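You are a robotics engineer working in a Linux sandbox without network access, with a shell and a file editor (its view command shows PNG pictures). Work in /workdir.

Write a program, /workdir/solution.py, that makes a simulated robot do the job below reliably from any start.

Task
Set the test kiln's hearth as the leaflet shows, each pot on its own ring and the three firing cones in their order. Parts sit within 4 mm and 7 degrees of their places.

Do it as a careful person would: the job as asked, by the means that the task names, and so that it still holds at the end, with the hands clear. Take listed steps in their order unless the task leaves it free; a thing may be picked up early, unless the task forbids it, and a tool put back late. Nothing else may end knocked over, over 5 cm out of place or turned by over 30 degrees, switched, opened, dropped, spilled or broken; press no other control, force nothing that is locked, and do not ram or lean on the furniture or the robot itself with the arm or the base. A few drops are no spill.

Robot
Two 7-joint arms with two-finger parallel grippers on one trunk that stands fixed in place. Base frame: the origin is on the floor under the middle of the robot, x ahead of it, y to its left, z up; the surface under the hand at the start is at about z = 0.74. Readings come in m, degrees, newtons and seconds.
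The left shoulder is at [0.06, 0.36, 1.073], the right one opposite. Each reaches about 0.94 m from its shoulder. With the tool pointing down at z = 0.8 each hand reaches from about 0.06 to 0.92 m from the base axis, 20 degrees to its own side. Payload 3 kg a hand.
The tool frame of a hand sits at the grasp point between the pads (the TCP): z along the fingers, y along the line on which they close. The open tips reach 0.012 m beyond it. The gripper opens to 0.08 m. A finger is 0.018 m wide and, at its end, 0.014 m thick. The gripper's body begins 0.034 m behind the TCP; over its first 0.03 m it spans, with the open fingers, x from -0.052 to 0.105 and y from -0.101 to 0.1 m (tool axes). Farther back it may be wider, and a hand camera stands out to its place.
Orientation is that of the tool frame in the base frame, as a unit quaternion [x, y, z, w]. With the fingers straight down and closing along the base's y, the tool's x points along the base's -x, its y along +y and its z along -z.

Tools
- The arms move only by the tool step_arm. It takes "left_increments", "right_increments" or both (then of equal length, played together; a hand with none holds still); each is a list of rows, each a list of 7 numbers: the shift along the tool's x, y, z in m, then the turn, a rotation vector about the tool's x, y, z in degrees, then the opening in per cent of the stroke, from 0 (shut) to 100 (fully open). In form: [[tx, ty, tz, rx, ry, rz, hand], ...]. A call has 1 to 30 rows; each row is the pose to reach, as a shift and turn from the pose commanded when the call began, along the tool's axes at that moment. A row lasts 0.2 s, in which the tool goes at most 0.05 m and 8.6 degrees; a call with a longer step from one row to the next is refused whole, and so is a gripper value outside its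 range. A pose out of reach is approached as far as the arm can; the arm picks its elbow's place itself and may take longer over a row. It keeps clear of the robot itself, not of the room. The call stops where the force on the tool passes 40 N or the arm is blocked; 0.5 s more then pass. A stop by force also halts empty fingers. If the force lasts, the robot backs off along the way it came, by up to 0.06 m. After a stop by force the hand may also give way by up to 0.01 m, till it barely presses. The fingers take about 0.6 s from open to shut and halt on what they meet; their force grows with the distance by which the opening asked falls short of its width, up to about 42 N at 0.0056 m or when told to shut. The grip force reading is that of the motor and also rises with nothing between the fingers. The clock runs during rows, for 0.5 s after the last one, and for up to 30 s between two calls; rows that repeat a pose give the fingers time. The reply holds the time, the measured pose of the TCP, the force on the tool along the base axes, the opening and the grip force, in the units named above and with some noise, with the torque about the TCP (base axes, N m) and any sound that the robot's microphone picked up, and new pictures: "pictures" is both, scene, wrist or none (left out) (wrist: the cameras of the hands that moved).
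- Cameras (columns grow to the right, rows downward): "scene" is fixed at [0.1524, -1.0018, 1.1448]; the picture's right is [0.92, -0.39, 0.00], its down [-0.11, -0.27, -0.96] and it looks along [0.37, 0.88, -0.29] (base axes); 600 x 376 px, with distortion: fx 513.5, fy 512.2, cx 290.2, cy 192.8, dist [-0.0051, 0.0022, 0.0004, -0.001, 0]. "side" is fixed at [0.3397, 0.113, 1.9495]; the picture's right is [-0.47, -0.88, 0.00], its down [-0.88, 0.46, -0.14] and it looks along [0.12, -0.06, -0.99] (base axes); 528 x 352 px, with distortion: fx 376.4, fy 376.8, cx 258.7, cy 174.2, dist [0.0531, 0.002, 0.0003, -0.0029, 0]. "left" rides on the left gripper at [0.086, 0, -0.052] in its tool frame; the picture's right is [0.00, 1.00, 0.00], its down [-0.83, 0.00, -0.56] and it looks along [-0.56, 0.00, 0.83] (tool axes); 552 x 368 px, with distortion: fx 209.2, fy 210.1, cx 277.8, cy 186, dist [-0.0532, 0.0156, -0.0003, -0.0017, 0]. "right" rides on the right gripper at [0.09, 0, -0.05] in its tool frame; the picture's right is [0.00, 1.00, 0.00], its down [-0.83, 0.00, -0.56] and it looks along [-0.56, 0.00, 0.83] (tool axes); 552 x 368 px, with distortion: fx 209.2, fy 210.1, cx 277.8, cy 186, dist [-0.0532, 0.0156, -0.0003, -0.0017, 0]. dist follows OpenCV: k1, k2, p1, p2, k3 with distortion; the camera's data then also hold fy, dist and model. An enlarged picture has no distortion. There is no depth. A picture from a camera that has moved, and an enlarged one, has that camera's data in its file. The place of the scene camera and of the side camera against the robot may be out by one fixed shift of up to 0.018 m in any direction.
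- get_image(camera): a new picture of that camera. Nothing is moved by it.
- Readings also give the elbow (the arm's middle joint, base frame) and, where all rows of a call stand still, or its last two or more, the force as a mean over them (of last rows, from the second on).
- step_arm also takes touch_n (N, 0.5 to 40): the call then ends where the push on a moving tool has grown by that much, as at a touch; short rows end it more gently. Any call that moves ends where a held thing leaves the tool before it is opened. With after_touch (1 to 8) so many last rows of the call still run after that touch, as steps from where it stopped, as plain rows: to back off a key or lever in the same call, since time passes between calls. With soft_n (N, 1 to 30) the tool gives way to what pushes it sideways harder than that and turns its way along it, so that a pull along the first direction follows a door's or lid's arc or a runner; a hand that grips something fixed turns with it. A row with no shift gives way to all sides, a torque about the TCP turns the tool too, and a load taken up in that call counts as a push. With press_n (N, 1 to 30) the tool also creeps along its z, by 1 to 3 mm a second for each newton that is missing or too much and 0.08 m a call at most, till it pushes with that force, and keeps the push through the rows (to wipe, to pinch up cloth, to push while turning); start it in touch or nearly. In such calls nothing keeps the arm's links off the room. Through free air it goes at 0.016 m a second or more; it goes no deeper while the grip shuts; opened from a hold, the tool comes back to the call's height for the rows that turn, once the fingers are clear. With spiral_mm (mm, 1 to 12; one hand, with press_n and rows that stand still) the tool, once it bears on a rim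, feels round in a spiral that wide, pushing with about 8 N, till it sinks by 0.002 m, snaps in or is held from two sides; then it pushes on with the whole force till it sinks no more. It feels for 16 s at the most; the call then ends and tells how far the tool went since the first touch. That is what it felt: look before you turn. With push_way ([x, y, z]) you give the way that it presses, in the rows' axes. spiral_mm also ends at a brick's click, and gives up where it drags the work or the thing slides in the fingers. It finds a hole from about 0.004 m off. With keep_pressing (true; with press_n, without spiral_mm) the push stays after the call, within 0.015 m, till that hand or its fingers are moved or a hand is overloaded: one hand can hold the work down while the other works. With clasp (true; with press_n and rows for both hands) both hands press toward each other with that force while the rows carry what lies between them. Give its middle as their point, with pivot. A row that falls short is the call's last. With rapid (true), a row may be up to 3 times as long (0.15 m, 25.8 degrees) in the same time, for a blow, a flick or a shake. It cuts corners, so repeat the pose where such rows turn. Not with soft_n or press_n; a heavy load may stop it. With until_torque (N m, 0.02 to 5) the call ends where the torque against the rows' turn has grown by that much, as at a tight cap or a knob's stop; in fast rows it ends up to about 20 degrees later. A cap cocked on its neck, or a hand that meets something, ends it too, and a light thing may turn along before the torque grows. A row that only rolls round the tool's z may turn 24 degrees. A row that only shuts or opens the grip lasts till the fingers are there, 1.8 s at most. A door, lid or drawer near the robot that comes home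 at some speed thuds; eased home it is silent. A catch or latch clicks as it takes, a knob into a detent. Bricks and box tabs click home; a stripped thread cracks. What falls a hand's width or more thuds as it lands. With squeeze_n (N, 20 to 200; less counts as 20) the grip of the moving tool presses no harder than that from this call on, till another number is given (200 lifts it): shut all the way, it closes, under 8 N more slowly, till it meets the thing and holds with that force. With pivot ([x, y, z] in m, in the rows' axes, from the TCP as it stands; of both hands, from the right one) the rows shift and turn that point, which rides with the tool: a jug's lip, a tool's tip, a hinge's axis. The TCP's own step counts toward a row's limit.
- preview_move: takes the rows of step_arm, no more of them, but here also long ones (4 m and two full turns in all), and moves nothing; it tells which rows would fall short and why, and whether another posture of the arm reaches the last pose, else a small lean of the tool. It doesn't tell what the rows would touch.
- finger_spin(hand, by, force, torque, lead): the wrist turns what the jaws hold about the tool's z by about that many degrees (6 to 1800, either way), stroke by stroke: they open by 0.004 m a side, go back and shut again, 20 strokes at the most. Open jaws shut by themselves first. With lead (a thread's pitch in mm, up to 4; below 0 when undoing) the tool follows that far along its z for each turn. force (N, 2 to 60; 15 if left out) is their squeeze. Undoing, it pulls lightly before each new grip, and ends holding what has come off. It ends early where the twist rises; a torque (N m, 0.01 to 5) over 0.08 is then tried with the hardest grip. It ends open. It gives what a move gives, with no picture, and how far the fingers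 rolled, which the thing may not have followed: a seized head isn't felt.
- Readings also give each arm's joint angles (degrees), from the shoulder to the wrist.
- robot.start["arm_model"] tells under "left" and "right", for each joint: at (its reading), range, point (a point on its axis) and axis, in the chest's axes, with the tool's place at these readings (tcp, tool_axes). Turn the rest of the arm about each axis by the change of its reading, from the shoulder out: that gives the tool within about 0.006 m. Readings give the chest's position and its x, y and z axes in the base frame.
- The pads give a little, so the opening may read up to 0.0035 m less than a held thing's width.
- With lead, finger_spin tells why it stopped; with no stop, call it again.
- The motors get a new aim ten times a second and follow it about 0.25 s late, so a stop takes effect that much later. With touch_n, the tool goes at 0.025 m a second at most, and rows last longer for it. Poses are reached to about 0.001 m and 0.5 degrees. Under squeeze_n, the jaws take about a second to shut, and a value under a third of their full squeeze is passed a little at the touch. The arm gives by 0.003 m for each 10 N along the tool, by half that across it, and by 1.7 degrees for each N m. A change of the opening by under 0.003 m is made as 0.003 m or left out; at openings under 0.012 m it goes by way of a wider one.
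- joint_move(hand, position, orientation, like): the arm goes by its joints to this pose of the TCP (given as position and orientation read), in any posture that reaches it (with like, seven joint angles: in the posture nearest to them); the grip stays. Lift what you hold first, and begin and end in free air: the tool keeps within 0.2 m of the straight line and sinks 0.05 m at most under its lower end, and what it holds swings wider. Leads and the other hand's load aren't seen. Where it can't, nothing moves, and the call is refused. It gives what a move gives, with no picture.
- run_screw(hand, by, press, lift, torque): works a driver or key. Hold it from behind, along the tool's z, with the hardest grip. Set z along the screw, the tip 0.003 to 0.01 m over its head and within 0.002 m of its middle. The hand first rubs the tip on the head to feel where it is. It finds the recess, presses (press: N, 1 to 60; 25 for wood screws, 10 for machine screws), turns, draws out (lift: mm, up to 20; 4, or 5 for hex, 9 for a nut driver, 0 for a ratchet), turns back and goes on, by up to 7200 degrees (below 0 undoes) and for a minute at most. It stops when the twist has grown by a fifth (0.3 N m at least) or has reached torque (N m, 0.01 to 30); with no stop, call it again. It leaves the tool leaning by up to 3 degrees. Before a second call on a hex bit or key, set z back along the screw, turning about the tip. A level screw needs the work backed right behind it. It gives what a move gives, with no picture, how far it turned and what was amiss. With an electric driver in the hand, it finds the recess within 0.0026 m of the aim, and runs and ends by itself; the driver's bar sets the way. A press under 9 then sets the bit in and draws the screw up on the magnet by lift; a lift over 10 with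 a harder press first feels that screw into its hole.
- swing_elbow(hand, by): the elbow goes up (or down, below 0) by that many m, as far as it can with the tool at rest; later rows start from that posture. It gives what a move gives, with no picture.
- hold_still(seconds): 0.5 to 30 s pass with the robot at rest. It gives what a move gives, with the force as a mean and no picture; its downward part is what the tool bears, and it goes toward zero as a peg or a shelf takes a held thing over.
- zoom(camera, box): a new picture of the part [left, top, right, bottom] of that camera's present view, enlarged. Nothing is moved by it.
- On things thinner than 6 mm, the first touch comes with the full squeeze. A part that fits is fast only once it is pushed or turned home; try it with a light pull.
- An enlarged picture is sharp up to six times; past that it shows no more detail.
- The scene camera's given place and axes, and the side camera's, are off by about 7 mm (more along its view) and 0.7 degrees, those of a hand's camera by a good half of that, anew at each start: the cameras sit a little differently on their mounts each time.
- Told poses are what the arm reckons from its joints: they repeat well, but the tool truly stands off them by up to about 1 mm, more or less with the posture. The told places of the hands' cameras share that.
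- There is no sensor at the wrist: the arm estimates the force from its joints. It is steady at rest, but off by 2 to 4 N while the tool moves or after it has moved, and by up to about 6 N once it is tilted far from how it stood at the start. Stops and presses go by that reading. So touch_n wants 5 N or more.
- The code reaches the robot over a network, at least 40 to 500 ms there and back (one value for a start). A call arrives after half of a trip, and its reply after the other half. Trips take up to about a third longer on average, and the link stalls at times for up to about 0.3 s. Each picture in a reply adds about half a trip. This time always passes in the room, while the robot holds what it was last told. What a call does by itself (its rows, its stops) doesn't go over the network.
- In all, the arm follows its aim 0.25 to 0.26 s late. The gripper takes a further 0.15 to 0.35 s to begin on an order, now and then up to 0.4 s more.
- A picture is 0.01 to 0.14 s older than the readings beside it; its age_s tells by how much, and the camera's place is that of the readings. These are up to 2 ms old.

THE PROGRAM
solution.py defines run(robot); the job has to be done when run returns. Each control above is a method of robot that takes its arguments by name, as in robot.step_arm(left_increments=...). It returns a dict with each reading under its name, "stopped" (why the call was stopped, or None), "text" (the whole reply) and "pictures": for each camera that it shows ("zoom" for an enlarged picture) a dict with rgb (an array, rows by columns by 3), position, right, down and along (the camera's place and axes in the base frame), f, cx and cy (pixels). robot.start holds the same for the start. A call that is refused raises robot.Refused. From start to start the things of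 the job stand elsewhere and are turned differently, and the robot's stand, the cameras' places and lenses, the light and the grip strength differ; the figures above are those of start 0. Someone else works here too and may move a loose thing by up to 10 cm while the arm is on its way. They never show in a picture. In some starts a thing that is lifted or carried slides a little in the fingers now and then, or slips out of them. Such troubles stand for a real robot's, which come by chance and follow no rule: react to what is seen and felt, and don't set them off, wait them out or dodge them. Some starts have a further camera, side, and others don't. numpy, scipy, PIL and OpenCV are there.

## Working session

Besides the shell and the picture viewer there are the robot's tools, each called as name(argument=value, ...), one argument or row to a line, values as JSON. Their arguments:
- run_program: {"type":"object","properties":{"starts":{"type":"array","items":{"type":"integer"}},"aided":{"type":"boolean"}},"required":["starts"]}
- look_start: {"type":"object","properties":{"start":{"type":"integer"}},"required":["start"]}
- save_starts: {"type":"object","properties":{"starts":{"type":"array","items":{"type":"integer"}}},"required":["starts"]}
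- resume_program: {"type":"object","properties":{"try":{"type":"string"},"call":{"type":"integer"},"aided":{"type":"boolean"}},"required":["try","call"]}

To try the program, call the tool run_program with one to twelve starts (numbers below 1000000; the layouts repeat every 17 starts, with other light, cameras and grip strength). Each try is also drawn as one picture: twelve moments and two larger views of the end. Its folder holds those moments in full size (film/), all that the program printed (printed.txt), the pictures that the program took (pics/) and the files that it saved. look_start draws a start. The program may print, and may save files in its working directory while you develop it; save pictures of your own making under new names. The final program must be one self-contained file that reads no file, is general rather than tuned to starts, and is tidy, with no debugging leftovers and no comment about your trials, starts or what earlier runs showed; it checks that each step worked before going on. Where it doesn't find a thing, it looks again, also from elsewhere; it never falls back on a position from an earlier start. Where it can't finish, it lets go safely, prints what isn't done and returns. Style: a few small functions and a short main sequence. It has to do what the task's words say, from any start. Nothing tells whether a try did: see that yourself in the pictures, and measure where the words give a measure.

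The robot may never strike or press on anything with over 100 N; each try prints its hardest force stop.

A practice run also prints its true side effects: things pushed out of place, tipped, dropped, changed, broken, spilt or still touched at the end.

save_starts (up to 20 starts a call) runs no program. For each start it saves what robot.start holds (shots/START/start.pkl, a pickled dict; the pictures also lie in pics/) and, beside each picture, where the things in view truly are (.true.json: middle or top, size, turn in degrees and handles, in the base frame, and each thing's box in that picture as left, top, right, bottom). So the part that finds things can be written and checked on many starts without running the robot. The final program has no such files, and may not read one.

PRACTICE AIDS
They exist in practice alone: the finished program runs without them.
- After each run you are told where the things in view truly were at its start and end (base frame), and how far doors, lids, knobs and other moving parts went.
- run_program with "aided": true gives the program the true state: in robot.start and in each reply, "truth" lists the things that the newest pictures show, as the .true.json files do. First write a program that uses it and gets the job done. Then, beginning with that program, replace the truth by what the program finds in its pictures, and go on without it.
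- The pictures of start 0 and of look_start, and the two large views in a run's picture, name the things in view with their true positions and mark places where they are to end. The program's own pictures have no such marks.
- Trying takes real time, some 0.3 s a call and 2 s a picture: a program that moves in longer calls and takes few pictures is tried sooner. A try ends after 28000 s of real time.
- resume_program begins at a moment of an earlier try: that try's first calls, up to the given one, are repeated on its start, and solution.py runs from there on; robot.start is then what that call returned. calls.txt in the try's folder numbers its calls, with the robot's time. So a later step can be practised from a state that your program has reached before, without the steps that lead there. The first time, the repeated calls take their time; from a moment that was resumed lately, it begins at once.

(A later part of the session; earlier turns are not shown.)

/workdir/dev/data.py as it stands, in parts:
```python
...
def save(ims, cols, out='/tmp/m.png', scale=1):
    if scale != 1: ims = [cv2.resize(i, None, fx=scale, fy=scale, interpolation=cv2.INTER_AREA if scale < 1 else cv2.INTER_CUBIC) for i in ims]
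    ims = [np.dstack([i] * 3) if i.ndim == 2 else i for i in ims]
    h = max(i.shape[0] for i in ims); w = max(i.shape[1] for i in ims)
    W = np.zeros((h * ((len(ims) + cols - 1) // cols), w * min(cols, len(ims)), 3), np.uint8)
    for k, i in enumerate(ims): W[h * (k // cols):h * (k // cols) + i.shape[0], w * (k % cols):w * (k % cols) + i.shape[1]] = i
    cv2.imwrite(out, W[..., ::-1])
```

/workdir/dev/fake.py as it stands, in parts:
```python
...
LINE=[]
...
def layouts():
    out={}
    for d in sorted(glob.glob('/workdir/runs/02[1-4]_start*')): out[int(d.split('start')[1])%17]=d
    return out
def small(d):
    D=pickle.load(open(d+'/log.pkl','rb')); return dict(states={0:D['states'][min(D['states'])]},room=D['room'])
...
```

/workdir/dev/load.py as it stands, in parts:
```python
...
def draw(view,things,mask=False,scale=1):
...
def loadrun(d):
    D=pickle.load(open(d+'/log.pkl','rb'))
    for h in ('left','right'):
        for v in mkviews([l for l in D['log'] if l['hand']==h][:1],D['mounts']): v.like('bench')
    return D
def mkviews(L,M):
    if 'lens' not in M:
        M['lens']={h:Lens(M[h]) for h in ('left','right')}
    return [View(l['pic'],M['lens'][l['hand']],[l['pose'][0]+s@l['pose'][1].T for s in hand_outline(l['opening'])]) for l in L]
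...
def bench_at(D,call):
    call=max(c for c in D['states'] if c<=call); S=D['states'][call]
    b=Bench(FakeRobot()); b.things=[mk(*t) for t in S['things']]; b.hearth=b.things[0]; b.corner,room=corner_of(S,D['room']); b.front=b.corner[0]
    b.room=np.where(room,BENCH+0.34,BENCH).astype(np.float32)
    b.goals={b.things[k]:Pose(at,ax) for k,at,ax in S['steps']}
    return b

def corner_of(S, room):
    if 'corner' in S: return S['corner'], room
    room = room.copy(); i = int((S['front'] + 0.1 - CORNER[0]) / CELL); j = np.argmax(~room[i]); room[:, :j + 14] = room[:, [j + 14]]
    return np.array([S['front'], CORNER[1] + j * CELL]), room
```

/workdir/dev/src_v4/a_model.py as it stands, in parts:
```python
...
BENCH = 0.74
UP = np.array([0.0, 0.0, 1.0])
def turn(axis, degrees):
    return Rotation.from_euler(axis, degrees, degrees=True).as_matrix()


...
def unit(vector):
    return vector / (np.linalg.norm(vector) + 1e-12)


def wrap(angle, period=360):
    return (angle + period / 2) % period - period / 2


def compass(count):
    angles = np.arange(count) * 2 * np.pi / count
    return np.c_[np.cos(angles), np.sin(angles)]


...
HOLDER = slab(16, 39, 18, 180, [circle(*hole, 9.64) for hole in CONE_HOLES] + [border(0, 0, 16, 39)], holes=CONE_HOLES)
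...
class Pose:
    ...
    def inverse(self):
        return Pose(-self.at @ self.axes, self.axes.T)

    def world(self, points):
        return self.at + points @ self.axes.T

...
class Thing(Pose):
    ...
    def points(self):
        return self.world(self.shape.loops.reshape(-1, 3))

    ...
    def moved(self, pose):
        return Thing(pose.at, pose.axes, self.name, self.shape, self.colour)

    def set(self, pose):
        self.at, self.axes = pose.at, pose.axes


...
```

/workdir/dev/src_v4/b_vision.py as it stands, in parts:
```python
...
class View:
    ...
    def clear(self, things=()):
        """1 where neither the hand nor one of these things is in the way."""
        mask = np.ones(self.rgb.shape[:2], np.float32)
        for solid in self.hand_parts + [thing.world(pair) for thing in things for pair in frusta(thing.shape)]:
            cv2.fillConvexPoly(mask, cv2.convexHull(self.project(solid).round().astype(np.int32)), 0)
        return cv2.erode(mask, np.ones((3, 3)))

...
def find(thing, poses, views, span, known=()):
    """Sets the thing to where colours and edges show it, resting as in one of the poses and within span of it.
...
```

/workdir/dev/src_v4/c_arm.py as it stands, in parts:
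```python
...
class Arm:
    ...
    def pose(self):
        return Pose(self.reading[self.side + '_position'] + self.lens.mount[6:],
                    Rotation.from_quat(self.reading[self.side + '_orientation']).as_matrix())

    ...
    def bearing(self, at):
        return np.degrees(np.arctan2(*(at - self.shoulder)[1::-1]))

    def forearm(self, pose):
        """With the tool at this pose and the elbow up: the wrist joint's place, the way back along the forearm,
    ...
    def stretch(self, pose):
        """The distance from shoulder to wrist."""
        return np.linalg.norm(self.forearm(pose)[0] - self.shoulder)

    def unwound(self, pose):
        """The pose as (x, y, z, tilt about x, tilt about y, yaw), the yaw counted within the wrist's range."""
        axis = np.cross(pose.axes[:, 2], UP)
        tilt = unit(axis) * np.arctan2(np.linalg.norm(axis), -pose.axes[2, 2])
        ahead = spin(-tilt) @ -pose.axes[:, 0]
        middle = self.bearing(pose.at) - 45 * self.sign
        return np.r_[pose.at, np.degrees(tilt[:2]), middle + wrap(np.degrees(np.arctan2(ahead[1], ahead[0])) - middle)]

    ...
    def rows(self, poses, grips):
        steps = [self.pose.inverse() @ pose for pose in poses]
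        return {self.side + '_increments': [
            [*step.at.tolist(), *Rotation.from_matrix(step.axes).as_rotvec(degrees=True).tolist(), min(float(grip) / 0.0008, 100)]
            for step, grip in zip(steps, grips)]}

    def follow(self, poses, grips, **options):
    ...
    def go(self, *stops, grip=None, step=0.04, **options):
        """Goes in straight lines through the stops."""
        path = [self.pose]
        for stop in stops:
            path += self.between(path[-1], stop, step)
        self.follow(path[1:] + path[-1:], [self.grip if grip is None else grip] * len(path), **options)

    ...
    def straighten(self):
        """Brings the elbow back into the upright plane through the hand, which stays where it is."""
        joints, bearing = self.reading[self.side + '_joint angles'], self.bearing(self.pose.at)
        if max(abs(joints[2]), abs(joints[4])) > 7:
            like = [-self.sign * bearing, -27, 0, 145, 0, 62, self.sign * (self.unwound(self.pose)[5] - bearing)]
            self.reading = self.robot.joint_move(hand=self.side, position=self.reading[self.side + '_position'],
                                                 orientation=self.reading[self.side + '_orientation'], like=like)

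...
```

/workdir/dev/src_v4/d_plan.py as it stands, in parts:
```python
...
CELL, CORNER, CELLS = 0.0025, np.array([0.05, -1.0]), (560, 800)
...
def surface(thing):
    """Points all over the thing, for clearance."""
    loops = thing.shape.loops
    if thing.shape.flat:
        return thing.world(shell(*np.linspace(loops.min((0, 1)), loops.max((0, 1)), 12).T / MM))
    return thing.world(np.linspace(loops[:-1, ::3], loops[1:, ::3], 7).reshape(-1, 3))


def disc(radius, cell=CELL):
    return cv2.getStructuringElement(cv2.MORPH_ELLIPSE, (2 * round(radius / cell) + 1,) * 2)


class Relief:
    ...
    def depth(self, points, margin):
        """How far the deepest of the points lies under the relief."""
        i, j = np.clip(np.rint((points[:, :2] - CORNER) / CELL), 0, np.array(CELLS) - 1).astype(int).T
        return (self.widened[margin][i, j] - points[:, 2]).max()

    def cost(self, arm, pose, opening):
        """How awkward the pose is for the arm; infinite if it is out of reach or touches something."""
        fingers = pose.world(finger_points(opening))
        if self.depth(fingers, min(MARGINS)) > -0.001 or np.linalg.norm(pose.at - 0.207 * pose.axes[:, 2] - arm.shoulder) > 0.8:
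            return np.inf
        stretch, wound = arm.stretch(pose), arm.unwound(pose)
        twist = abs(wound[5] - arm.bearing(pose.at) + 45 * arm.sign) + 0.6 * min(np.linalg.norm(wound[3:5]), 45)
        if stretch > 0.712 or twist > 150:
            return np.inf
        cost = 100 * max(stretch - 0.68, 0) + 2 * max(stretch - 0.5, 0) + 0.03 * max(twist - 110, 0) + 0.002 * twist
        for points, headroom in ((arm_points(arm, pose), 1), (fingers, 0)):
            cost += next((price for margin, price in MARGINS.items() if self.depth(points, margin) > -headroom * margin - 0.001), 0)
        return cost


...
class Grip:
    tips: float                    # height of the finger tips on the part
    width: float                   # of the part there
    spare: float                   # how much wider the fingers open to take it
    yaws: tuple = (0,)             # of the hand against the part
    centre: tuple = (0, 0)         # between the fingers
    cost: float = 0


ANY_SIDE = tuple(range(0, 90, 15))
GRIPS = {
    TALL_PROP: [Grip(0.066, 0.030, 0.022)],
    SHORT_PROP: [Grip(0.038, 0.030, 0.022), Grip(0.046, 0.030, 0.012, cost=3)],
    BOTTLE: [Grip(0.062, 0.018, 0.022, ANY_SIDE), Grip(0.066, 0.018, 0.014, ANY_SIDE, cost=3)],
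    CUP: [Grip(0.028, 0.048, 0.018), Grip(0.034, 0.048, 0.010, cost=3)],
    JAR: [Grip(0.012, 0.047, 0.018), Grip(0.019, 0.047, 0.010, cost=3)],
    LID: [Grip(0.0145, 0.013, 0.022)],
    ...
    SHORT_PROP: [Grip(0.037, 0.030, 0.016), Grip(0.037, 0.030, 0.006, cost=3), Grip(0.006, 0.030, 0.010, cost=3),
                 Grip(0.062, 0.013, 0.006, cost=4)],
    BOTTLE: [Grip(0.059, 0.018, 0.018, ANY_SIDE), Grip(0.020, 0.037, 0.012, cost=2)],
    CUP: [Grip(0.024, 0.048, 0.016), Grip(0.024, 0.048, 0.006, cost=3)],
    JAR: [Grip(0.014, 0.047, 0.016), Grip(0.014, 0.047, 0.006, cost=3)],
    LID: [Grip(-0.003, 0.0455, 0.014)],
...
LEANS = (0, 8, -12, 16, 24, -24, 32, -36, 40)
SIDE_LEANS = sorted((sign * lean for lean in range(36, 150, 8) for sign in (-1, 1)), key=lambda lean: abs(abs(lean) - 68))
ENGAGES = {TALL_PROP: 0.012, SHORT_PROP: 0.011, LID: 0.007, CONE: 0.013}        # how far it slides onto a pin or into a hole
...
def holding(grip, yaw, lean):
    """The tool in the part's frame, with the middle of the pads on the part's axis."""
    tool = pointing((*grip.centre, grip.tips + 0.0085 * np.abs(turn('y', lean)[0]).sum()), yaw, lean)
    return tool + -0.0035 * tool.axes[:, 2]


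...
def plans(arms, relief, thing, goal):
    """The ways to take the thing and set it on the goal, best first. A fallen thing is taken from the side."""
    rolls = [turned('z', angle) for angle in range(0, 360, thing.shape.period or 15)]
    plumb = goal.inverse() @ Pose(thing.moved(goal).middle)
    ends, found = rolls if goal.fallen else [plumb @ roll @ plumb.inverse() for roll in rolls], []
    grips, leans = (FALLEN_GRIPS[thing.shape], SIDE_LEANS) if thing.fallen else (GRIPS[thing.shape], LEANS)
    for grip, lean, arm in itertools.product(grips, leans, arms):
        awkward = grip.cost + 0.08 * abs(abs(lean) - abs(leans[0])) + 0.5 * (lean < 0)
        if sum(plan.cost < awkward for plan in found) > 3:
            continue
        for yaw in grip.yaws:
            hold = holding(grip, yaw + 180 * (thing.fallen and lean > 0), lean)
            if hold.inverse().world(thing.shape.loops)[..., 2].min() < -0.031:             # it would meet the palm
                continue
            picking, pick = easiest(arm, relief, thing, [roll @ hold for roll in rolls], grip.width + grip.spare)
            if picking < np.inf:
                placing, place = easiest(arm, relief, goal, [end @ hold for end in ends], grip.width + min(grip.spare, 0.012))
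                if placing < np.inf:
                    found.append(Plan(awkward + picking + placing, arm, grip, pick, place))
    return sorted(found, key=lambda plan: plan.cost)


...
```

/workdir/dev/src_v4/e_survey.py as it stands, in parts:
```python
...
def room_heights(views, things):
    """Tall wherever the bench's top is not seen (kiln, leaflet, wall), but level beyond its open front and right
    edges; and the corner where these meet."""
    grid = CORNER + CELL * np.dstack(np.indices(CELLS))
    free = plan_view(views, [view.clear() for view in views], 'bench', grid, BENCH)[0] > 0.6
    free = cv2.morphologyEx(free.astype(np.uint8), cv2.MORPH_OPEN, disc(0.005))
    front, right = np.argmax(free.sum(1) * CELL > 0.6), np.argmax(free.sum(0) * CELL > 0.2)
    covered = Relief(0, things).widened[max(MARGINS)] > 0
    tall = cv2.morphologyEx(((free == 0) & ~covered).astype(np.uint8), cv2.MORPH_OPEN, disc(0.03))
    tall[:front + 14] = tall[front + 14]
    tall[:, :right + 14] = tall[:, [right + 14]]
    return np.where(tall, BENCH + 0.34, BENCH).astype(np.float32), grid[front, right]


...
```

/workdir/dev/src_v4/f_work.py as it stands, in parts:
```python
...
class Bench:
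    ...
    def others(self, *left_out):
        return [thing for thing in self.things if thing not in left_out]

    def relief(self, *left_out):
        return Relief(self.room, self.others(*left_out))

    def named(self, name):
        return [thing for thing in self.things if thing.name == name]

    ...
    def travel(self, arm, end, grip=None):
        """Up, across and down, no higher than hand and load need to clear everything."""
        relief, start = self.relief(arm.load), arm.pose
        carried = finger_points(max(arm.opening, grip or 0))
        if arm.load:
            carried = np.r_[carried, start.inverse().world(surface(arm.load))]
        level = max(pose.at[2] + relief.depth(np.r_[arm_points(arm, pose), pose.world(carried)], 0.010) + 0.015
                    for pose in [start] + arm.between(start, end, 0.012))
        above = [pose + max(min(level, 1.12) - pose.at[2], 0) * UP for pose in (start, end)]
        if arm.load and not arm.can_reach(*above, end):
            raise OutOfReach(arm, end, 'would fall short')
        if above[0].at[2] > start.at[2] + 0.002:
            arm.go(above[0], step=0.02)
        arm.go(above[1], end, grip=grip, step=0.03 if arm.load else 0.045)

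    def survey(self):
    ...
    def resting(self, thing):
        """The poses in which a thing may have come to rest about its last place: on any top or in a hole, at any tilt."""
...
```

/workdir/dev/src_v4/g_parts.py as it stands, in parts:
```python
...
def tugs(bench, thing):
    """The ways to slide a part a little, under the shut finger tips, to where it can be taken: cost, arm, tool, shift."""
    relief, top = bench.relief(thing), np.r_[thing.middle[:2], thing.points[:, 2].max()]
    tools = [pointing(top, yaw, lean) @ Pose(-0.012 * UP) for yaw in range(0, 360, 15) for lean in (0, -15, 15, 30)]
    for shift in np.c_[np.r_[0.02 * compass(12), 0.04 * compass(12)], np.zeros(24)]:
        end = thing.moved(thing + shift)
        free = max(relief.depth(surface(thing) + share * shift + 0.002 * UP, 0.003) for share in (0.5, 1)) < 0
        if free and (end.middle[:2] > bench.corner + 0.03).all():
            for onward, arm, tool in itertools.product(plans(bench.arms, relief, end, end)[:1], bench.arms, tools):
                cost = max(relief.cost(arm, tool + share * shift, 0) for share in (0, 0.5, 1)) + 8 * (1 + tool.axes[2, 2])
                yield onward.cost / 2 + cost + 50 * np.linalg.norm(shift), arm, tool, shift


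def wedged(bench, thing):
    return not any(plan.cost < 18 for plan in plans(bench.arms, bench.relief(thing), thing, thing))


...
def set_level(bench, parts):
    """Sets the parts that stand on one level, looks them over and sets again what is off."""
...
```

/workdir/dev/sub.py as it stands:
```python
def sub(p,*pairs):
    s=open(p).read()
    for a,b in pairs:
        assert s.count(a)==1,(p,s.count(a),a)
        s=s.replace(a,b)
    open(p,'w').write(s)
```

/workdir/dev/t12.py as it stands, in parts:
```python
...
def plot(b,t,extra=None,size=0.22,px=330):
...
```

```bash
cd /workdir; python3 - <<'EOF'
import sys; sys.path.insert(0,'dev')
from sub import sub
sub('src/c_arm.py',
('''    def unwound(self, pose):''','''    def twist(self, pose):
        """How far the last joint is turned from the middle of its range."""
        x, y, _ = pose.inverse().world(self.forearm(pose)[0])
        return wrap(self.sign * np.degrees(np.arctan2(y, x)) + 45)

    def unwound(self, pose):'''),
('''        middle = self.bearing(pose.at) - 45 * self.sign
''','''        middle = self.bearing(pose.at) + self.sign * (self.twist(pose) - 45)
'''),
('''        steps = [self.pose.inverse() @ pose for pose in poses]
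        return {self.side + '_increments': [
            [*step.at.tolist(), *Rotation.from_matrix(step.axes).as_rotvec(degrees=True).tolist(), min(float(grip) / 0.0008, 100)]
            for step, grip in zip(steps, grips)]}
''','''        """The poses as steps from here, their turns counted on past half a round."""
        rows, last = [], np.zeros(3)
        for step, grip in zip((self.pose.inverse() @ pose for pose in poses), grips):
            short = Rotation.from_matrix(step.axes).as_rotvec(degrees=True)
            last = min(short, short - 360 * unit(short), key=lambda way: np.linalg.norm(way - last))
            rows.append(np.r_[step.at, last, min(grip / 0.0008, 100)].tolist())
        return {self.side + '_increments': rows}
'''),
("self.sign * (self.unwound(self.pose)[5] - bearing)]","self.twist(self.pose) - 45]"))
sub('src/d_plan.py',
('''        stretch, wound = arm.stretch(pose), arm.unwound(pose)
        twist = abs(wound[5] - arm.bearing(pose.at) + 45 * arm.sign) + 0.6 * min(np.linalg.norm(wound[3:5]), 45)
        if stretch > 0.712 or twist > 150:''','''        stretch, twist = arm.stretch(pose), abs(arm.twist(pose))
        if stretch > 0.712 or twist > 146:'''))
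sub('src/e_survey.py',
('''    """Tall wherever the bench's top is not seen (kiln, leaflet, wall), but level beyond its open front and right
    edges; and the corner where these meet."""''','''    """Tall wherever the bench's top is not seen (kiln, leaflet, wall) and where the kiln's handles stand out,
    but level beyond the bench's open front and right edges; and the corner where these meet."""'''),
('''    return np.where(tall, BENCH''','''    cores = (cv2.distanceTransform(tall, cv2.DIST_L2, 5) * CELL > 0.14).astype(np.uint8)
    tall = cv2.dilate(tall, disc(0.005)) | cv2.dilate(cores, np.ones((int(0.09 / CELL), int(0.4 / CELL))))
    return np.where(tall, BENCH'''))
sub('src/f_work.py',
('''        arm.go(above[1], end, grip=grip, step=0.03 if arm.load else 0.045)
''','''        arm.go(above[1], grip=grip, step=0.03 if arm.load else 0.045)
        if above[1].at[2] > end.at[2]:
            arm.go(end, step=0.02)
'''))
EOF
cat > /tmp/k.py <<'EOF'
import sys; sys.path.insert(0,'/workdir/dev')
from load import *
ims=[]
for s in (213,108,200,205,209,211,212,214):
    D=loadrun('runs/033_start%d'%s); c0=min(D['states']); b=bench_at(D,c0)
    V=mkviews([l for l in D['log'] if 'dist' in l['pic'] and l['call']<=c0],D['mounts'])
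    room,corner=room_heights(V,b.things)
    im=np.dstack([(room>0.9)*120+(b.room>0.9)*100]*3).astype(np.uint8)
    for t in b.things: cv2.fillConvexPoly(im,cv2.convexHull(((t.points[:,:2]-CORNER)/CELL)[:,::-1].round().astype(np.int32)),(255,120,0))
    ims.append(cv2.resize(im[::-1,::-1],None,fx=0.6,fy=0.6,interpolation=cv2.INTER_AREA))
save(ims,4)
EOF
OMP_NUM_THREADS=1 python3 /tmp/k.py
```

```text
(no output)
```

View /tmp/m.png

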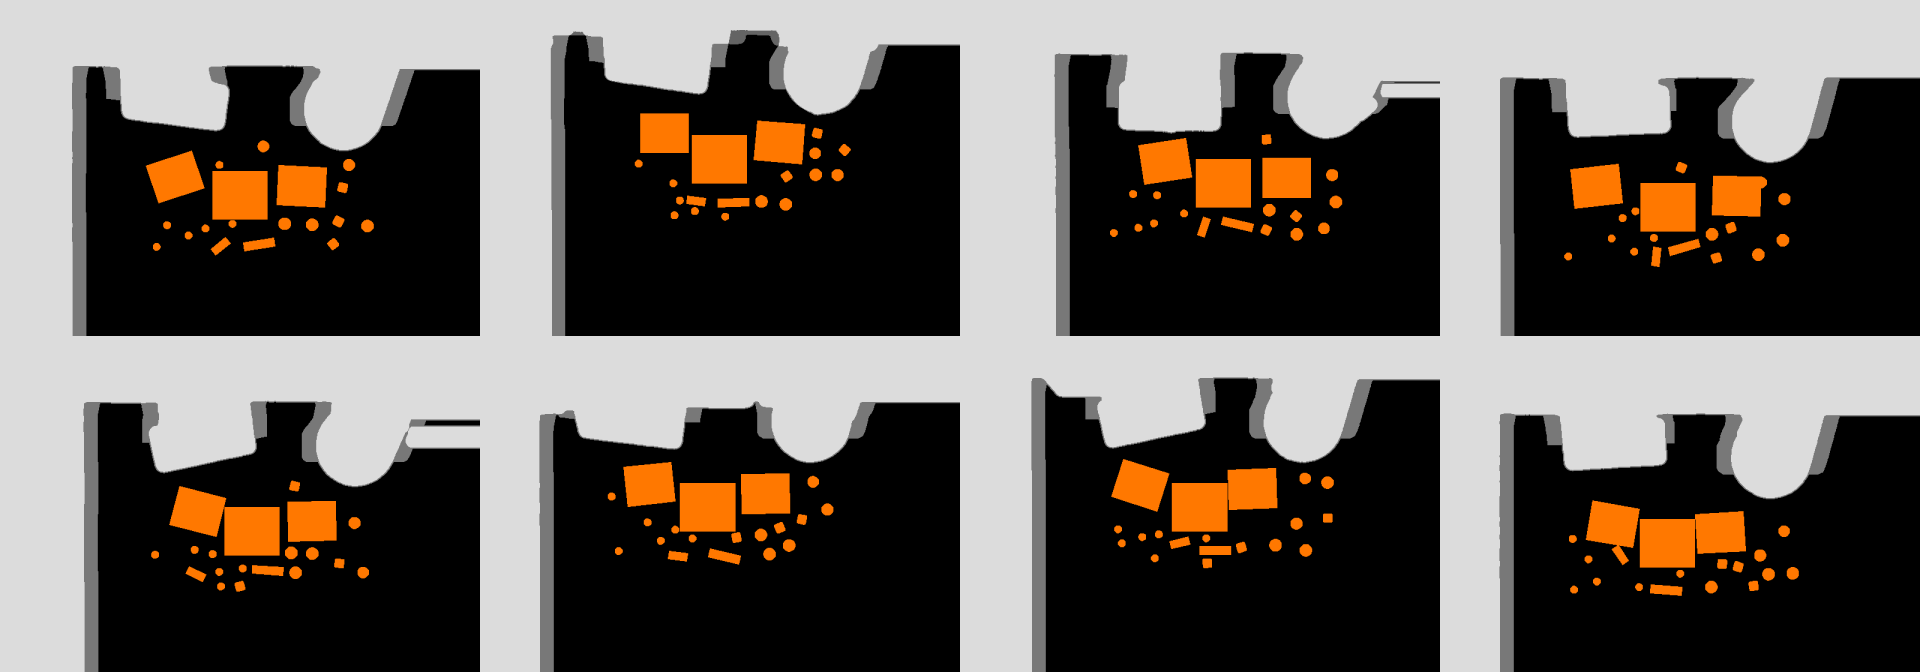

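```bash
cd /workdir; python3 - <<'EOF'
import sys; sys.path.insert(0,'dev')
from sub import sub
sub('src/e_survey.py',
("cores = (cv2.distanceTransform(tall, cv2.DIST_L2, 5) * CELL > 0.14).astype(np.uint8)","cores = (cv2.distanceTransform(tall, cv2.DIST_L2, 5) * CELL > 0.14) * (1 - tall[0])"))
EOF
cat dev/fake.py; cat dev/t11.py; cat dev/t13.py
```

```text
# offline planning: the robot is replaced by book-keeping
from load import *
import load, time
LINE=[]
def tilt_of(p): return np.degrees(np.arccos(np.clip(p.axes[2,2],-1,1)))
def fake_transfer(b,t,g):
    P=plans(b.arms,b.relief(t),t,g)
    if not P: raise NoWay(t)
    p=P[0]; end=g@p.place@p.pick.inverse(); aside=g is not b.goals[t]
    if aside or p.cost>9: LINE.append('%s%s c%.0f'%(t.name,' ->%.0f (%.2f %.2f)'%(tilt_of(g),*g.at[:2]) if aside else '',p.cost))
    t.set(end)
    if 1<tilt_of(g)<70: t.set(Pose(np.r_[t.middle[:2],BENCH]))
    elif tilt_of(g)>70: t.set(Pose(t.middle*(1,1,0)+BENCH*UP,turn('z',np.degrees(np.arctan2(-t.axes[1,2],-t.axes[0,2]))))@t.shape.tilted(tilt_of(g)))
    return True
def fake_shelf(b,t,g):
    P=shelf_plans(b.arm_for(t),b.room,b.others(t),t,g)
    if not P: raise NoWay(t)
    t.set(g); return True
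load.transfer=fake_transfer; load.lay_shelf=fake_shelf
Bench.park=lambda s:None; Bench.inspect=lambda s,p:None
def layouts():
    out={}
    for d in sorted(glob.glob('/workdir/runs/02[1-4]_start*')): out[int(d.split('start')[1])%17]=d
    return out
def small(d):
    D=pickle.load(open(d+'/log.pkl','rb')); return dict(states={0:D['states'][min(D['states'])]},room=D['room'])
def collides(b,t,margin=0.003):
    P=surface(t); P=P[P[:,2]<BENCH+0.034]; H=Relief(b.room,[o for o in b.others(t) if not o.shelf]).widened[margin]
    i,j=np.clip(np.rint((P[:,:2]-CORNER)/CELL),0,np.array(CELLS)-1).astype(int).T
    return (H[i,j]>BENCH+0.001).any() or P[:,0].min()<b.front or (tilt_of(t)<5 and b.relief(t).depth(surface(t)+0.001*UP,margin)>0)
from fake import *
seed=int(sys.argv[1]); rng=np.random.default_rng(seed); L={k:small(d) for k,d in layouts().items()}
for n in range(int(sys.argv[2])):
    k=rng.choice(list(L)); b=bench_at(L[k],0); parts=list(b.goals)
    i=rng.choice([0,1,2,0,1,2,7,8,9,7,8,9,3,10,11,12,15]); t=parts[i]
    for e in parts[:i]: e.set(b.goals[e])
    if not plans(b.arms,b.relief(t),t,b.goals[t]): continue
    at=t.at.copy()
    for _ in range(50):
        a=rng.uniform(0,360); R=turn('z',a); d=-R[:,0]*rng.uniform(0.02,0.06)+R[:,1]*rng.normal(0,0.015)
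        t.set(Pose(at+d,R)@t.shape.tilted({CUP:76,JAR:83}.get(t.shape,90)))
        if not collides(b,t): break
    else: continue
    LINE.clear(); t0=time.time(); m=t.middle.copy(); P=Pose(t.at,t.axes)
    try: bring(b,t,b.goals[t]); res='ok'
    except Trouble as e: res='FAIL'; pickle.dump((k,i,P.at,P.axes),open('/tmp/fail_%d_%d.pkl'%(seed,n),'wb'))
    print(seed,n,'L%d'%k,t.name,np.round(m[:2],2),res,LINE,round(time.time()-t0),flush=True)
from t12 import *
def show(b,t):
    t0=time.time(); W=sorted((w for w in tugs(b,t) if w[0]<np.inf),key=lambda w:w[0]); seen=set(); s=''
    for c,a,tool,sh in W:
        k=tuple(np.round(sh,3))
        if k not in seen and len(seen)<3: seen.add(k); s+=' | c%.1f %s %s along %.0f across %.0f'%(c,a.side[0],np.round(a.unwound(tool)[3:]),1000*sh@t.axes[:,2],1000*np.linalg.norm(np.cross(sh,t.axes[:,2])))
    print(t.name,np.round(b.corner,2),len(plans(b.arms,b.relief(t),t,t)),s,round(time.time()-t0),flush=True)
b=bench_at(small('/workdir/runs/024_start108'),0); show(b,b.named('cone holder')[0])
b=bench_at(small('/workdir/runs/024_start113'),0); show(b,b.named('cone holder')[0])
D=pickle.load(open('/workdir/runs/024_start205/log.pkl','rb')); b=bench_at(D,400); t=b.named('jar')[0]; print(len(plans(b.arms,b.relief(t),t,t)))
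for s in '1_2 1_12 1_14 1_18 2_10 2_14 2_15 2_21 2_23 2_24 2_26'.split(): print(s,end=' '); show(*case(s))
```

```bash
cd /workdir; cat > /tmp/k.py <<'EOF'
import sys; sys.path.insert(0,'/workdir/dev')
from t12 import *
D=loadrun('runs/033_start205'); b=bench_at(D,350); t,=b.named('yellow cup')
V=mkviews([l for l in D['log'] if 347<l['call']<=358],D['mounts'])
print(find(t,b.resting(t),V,(0.13,0.13),b.others(t)),t.middle,t.axes[:,2])
pickle.dump((t.at,t.axes),open('/tmp/cup205.pkl','wb'))
P=plans(b.arms,b.relief(t),t,t); print(len(P),[(round(p.cost,1),p.arm.side,np.round(p.arm.unwound(t@p.pick)[3:])) for p in P[:5]])
W=sorted((w for w in tugs(b,t) if w[0]<np.inf),key=lambda w:w[0]); print(len(W))
for c,a,tool,sh in W[:5]: print(round(c,1),a.side,np.round(a.unwound(tool)[3:]),sh)
im=plot(b,t,px=552)
save([im[...,::-1]]+[draw(v,[t],scale=1.5) for v in V[:3]],2) if 0 else cv2.imwrite('/tmp/m.png',np.hstack([im]+[draw(v,[t],scale=1.5)[...,::-1] for v in V[:1]]))
EOF
OMP_NUM_THREADS=1 python3 /tmp/k.py
```

```text
1.3298064466090462 [ 0.5209 -0.102   0.7649] [ 0.9927 -0.1203  0.    ]
0 []
0
```

View /tmp/m.png

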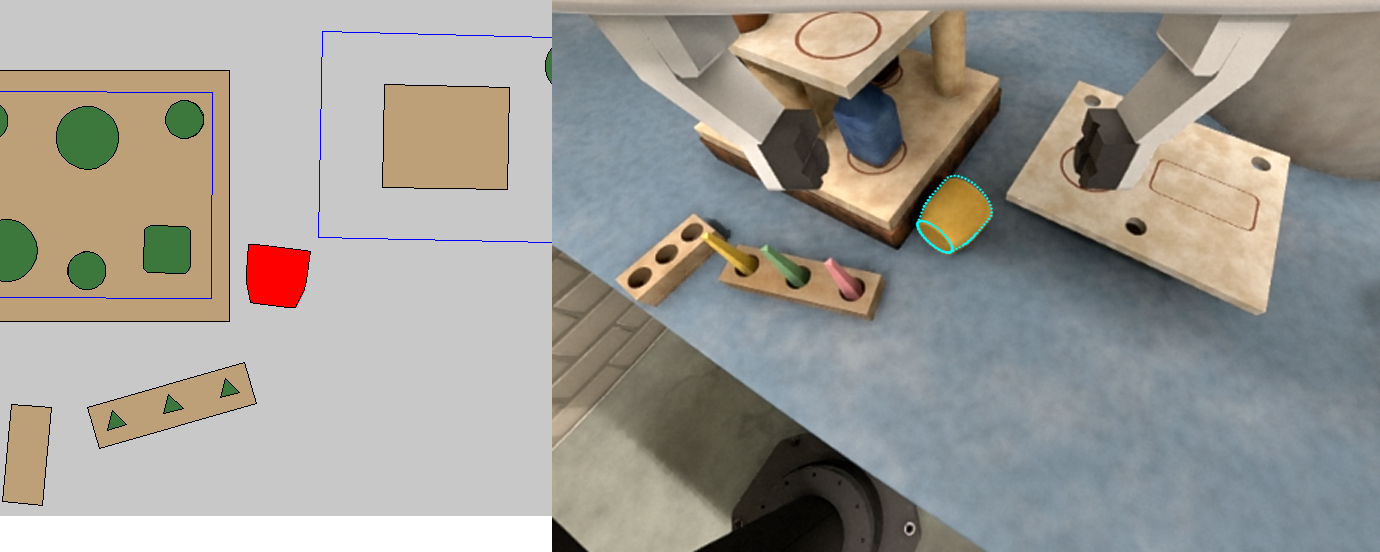

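```bash
cd /workdir; python3 - <<'EOF'
import sys; sys.path.insert(0,'dev')
from sub import sub
sub('src/d_plan.py',
('''    cost: float = 0


ANY_SIDE''','''    cost: float = 0
    roll: float = 0                # of the hand about its own axis


def endwise(length, radius):
    """A grip on both ends of a fallen part, that far from its axis."""
    return Grip(length / 2 - 0.0085, length, 0.012, centre=(radius, 0), cost=5, roll=90)


ANY_SIDE'''),
("Grip(0.062, 0.013, 0.006, cost=4)],","Grip(0.062, 0.013, 0.006, cost=4), endwise(0.0593, 0.017)],"),
("CUP: [Grip(0.024, 0.048, 0.016), Grip(0.024, 0.048, 0.006, cost=3)],","CUP: [Grip(0.024, 0.048, 0.016), Grip(0.024, 0.048, 0.006, cost=3), endwise(0.046, 0.0175)],"),
("JAR: [Grip(0.014, 0.047, 0.016), Grip(0.014, 0.047, 0.006, cost=3)],","JAR: [Grip(0.014, 0.047, 0.016), Grip(0.014, 0.047, 0.006, cost=3), endwise(0.038, 0.016)],"),
("for lean in range(36, 150, 8) for sign in (-1, 1)), key=lambda lean: abs(abs(lean) - 68))","for lean in range(34, 150, 8) for sign in (-1, 1)), key=lambda lean: abs(abs(lean) - 66))"),
("    return tool + -0.0035 * tool.axes[:, 2]\n","    return tool @ Pose(-0.0035 * UP, turn('z', grip.roll))\n"),
("        if sum(plan.cost < awkward for plan in found) > 3:\n","        if sum(plan.cost < awkward for plan in found) > 3 or (grip.roll and abs(lean) != 90):\n"))
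sub('src/g_parts.py',
('''    for shift in np.c_[np.r_[0.02 * compass(12), 0.04 * compass(12)], np.zeros(24)]:
        end = thing.moved(thing + shift)
        free = max(relief.depth(surface(thing) + share * shift + 0.002 * UP, 0.003) for share in (0.5, 1)) < 0
        if free and (end.middle[:2] > bench.corner + 0.03).all():
            for onward, arm, tool in itertools.product(plans(bench.arms, relief, end, end)[:1], bench.arms, tools):
                cost = max(relief.cost(arm, tool + share * shift, 0) for share in (0, 0.5, 1)) + 8 * (1 + tool.axes[2, 2])
                yield onward.cost / 2 + cost + 50 * np.linalg.norm(shift), arm, tool, shift
''','''    across = unit(thing.axes[:, 1] * (1, 1, 0))
    for length, way in itertools.product((0.02, 0.04, 0.06, 0.09), compass(12)):
        shift, shares = length * way @ (across, np.cross(across, UP)), np.linspace(0, 1, round(length / 0.012) + 1)
        end, rolls = thing.moved(thing + shift), not thing.shape.period and abs(shift @ across) > 0.018
        free = max(relief.depth(surface(thing) + share * shift + 0.002 * UP, 0.003) for share in shares[1:]) < 0
        if free and not rolls and (end.middle[:2] > bench.corner + 0.03).all():
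            for onward, arm, tool in itertools.product(plans(bench.arms, relief, end, end)[:1], bench.arms, tools):
                cost = max(relief.cost(arm, tool + share * shift, 0) for share in shares) + 8 * (1 + tool.axes[2, 2])
                yield onward.cost / 2 + cost + 50 * length, arm, tool, shift
'''))
sub('dev/fake.py',
("load.transfer=fake_transfer;","""def fake_tug(b,t):
    if not (t.fallen or t.shape is HOLDER) or not wedged(b,t): return False
    W=sorted((w for w in tugs(b,t) if w[0]<np.inf),key=lambda w:w[0])
    if not W: return False
    LINE.append('tug %s c%.0f %s'%(t.name,W[0][0],np.round(1000*W[0][3][:2]))); t.set(t+W[0][3]); return True
load.tug=fake_tug
load.transfer=fake_transfer;"""),
("LINE.append('%s%s c%.0f'%(t.name,","LINE.append('%s%s c%.0f'%(t.name+'*'*bool(p.grip.roll),"),
("glob.glob('/workdir/runs/02[1-4]_start*')","glob.glob('/workdir/runs/02[1-4]_start*')+glob.glob('/workdir/runs/033_start*')"),
("    D=pickle.load(open(d+'/log.pkl','rb')); return dict(states={0:D['states'][min(D['states'])]},room=D['room'])",
"""    D=pickle.load(open(d+'/log.pkl','rb')); S=D['states'][min(D['states'])]; S['corner'],room=corner_of(S,D['room']); tall=room.astype(np.uint8)
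    if int(d.split('/')[-1][:3])<=33:
        cores = (cv2.distanceTransform(tall, cv2.DIST_L2, 5) * CELL > 0.14) * (1 - tall[0])
        tall = cv2.dilate(tall, disc(0.005)) | cv2.dilate(cores, np.ones((int(0.09 / CELL), int(0.4 / CELL))))
    return dict(states={0:S},room=tall>0)"""))
EOF
cat > dev/t18.py <<'EOF'
from fake import *
L={k:small(d) for k,d in layouts().items()}
for k in map(int,sys.argv[1:]):
    b=bench_at(L[k],0); parts=list(b.goals); LINE.clear(); t0=time.time()
    middle, top = (k for k, thing in enumerate(parts) if thing.shelf)
    try:
        for level in (parts[:middle], parts[middle:top], parts[top:]): set_level(b,level)
        res='ok'
    except Trouble as e: res='FAIL %s'%e
    print('L%d'%k,res,LINE,round(time.time()-t0),flush=True)
EOF
OMP_NUM_THREADS=1 python3 /tmp/k.py; cd dev; (OMP_NUM_THREADS=1 python3 t18.py 0 1 2 3 4 5 6 7 > /tmp/a.txt 2>&1 &); OMP_NUM_THREADS=1 python3 t18.py 8 9 10 11 12 13 14 15 16; sleep 20; cat /tmp/a.txt
```

```text
1.3298064466090462 [ 0.5209 -0.102   0.7649] [ 0.9927 -0.1203  0.    ]
1 [(np.float64(11.6), 'right', array([15., -2., 83.]))]
37
7.0 right [29. -8. 75.] [-0.0199  0.0024  0.    ]
7.0 right [ 26. -15.  60.] [-0.0199  0.0024  0.    ]
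7.1 right [ 11. -11.  45.] [-0.0199  0.0024  0.    ]
7.2 right [15. -0. 90.] [-0.0199  0.0024  0.    ]
8.0 right [ 26. -15.  60.] [0.0184 0.0078 0.    ]
L8 ok [] 6
L9 ok ['lid ->0 (0.84 -0.20) c6'] 7
L10 ok ['cone holder ->0 (0.49 0.25) c6'] 6
L11 ok ['cone holder ->0 (0.64 0.15) c16', 'lid ->0 (0.60 -0.45) c0', 'yellow cone c10'] 9
L12 ok ['jar ->0 (0.65 -0.50) c0'] 7
L13 ok ['jar ->0 (0.77 -0.60) c1', 'yellow cone c9'] 7
L14 ok ['lid ->0 (0.81 -0.55) c3'] 6
L15 ok [] 5
L16 ok [] 6
L0 ok ['short prop ->0 (0.42 0.30) c0'] 7
L1 ok ['short prop ->0 (0.51 0.33) c3', 'jar ->0 (0.61 -0.49) c0'] 8
L2 ok ['short prop ->0 (0.56 0.39) c0', 'lid ->0 (0.70 -0.63) c8'] 9
L3 ok [] 7
L4 ok [] 6
L5 ok ['jar ->0 (0.60 -0.47) c0'] 8
L6 ok ['tug cone holder c13 [-38. -13.]', 'cone holder ->0 (0.62 -0.40) c10', 'lid ->0 (0.75 -0.58) c3'] 13
L7 ok ['short prop ->0 (0.65 0.31) c0', 'short prop ->0 (0.71 0.47) c0', 'lid ->0 (0.84 -0.43) c3'] 10
```

```bash
cd /workdir; ls; ls src dev; wc -l src/*; cat dev/mk.sh
```

```text
__pycache__
dev
pics
runs
shots
solution.py
src
start0
dev:
base.py
cal0.py
cal1.py
col0.py
data.py
e1.py
e2.py
e3.py
e4.py
fake.py
load.py
meas.py
meas2.py
mk.sh
mont.py
ov.py
raw.py
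rec.py
refine.py
resume.py
rig1.py
rig2.py
show.py
src_v1
src_v2
src_v3
src_v4
sub.py
sum.py
surveys.pkl
t1.py
t10.py
t11.py
t12.py
t13.py
t14.py
t14b.py
t15.py
t16.py
t17.py
t18.py
t2.py
t3.py
t4.py
t5.py
t6.py
t7.py
t8.py
t9.py
tools.py
vis0.py
why.py
worlds

src:
a_model.py
b_vision.py
c_arm.py
d_plan.py
e_survey.py
f_work.py
g_parts.py
z_main.py
  195 src/a_model.py
  307 src/b_vision.py
  192 src/c_arm.py
  228 src/d_plan.py
  102 src/e_survey.py
  153 src/f_work.py
  369 src/g_parts.py
   13 src/z_main.py
 1559 total
#!/bin/bash
cd /workdir; cat src/[a-z]_*.py dev/rec.py $@ > solution.py; python3 -m py_compile solution.py && wc -l solution.py
```

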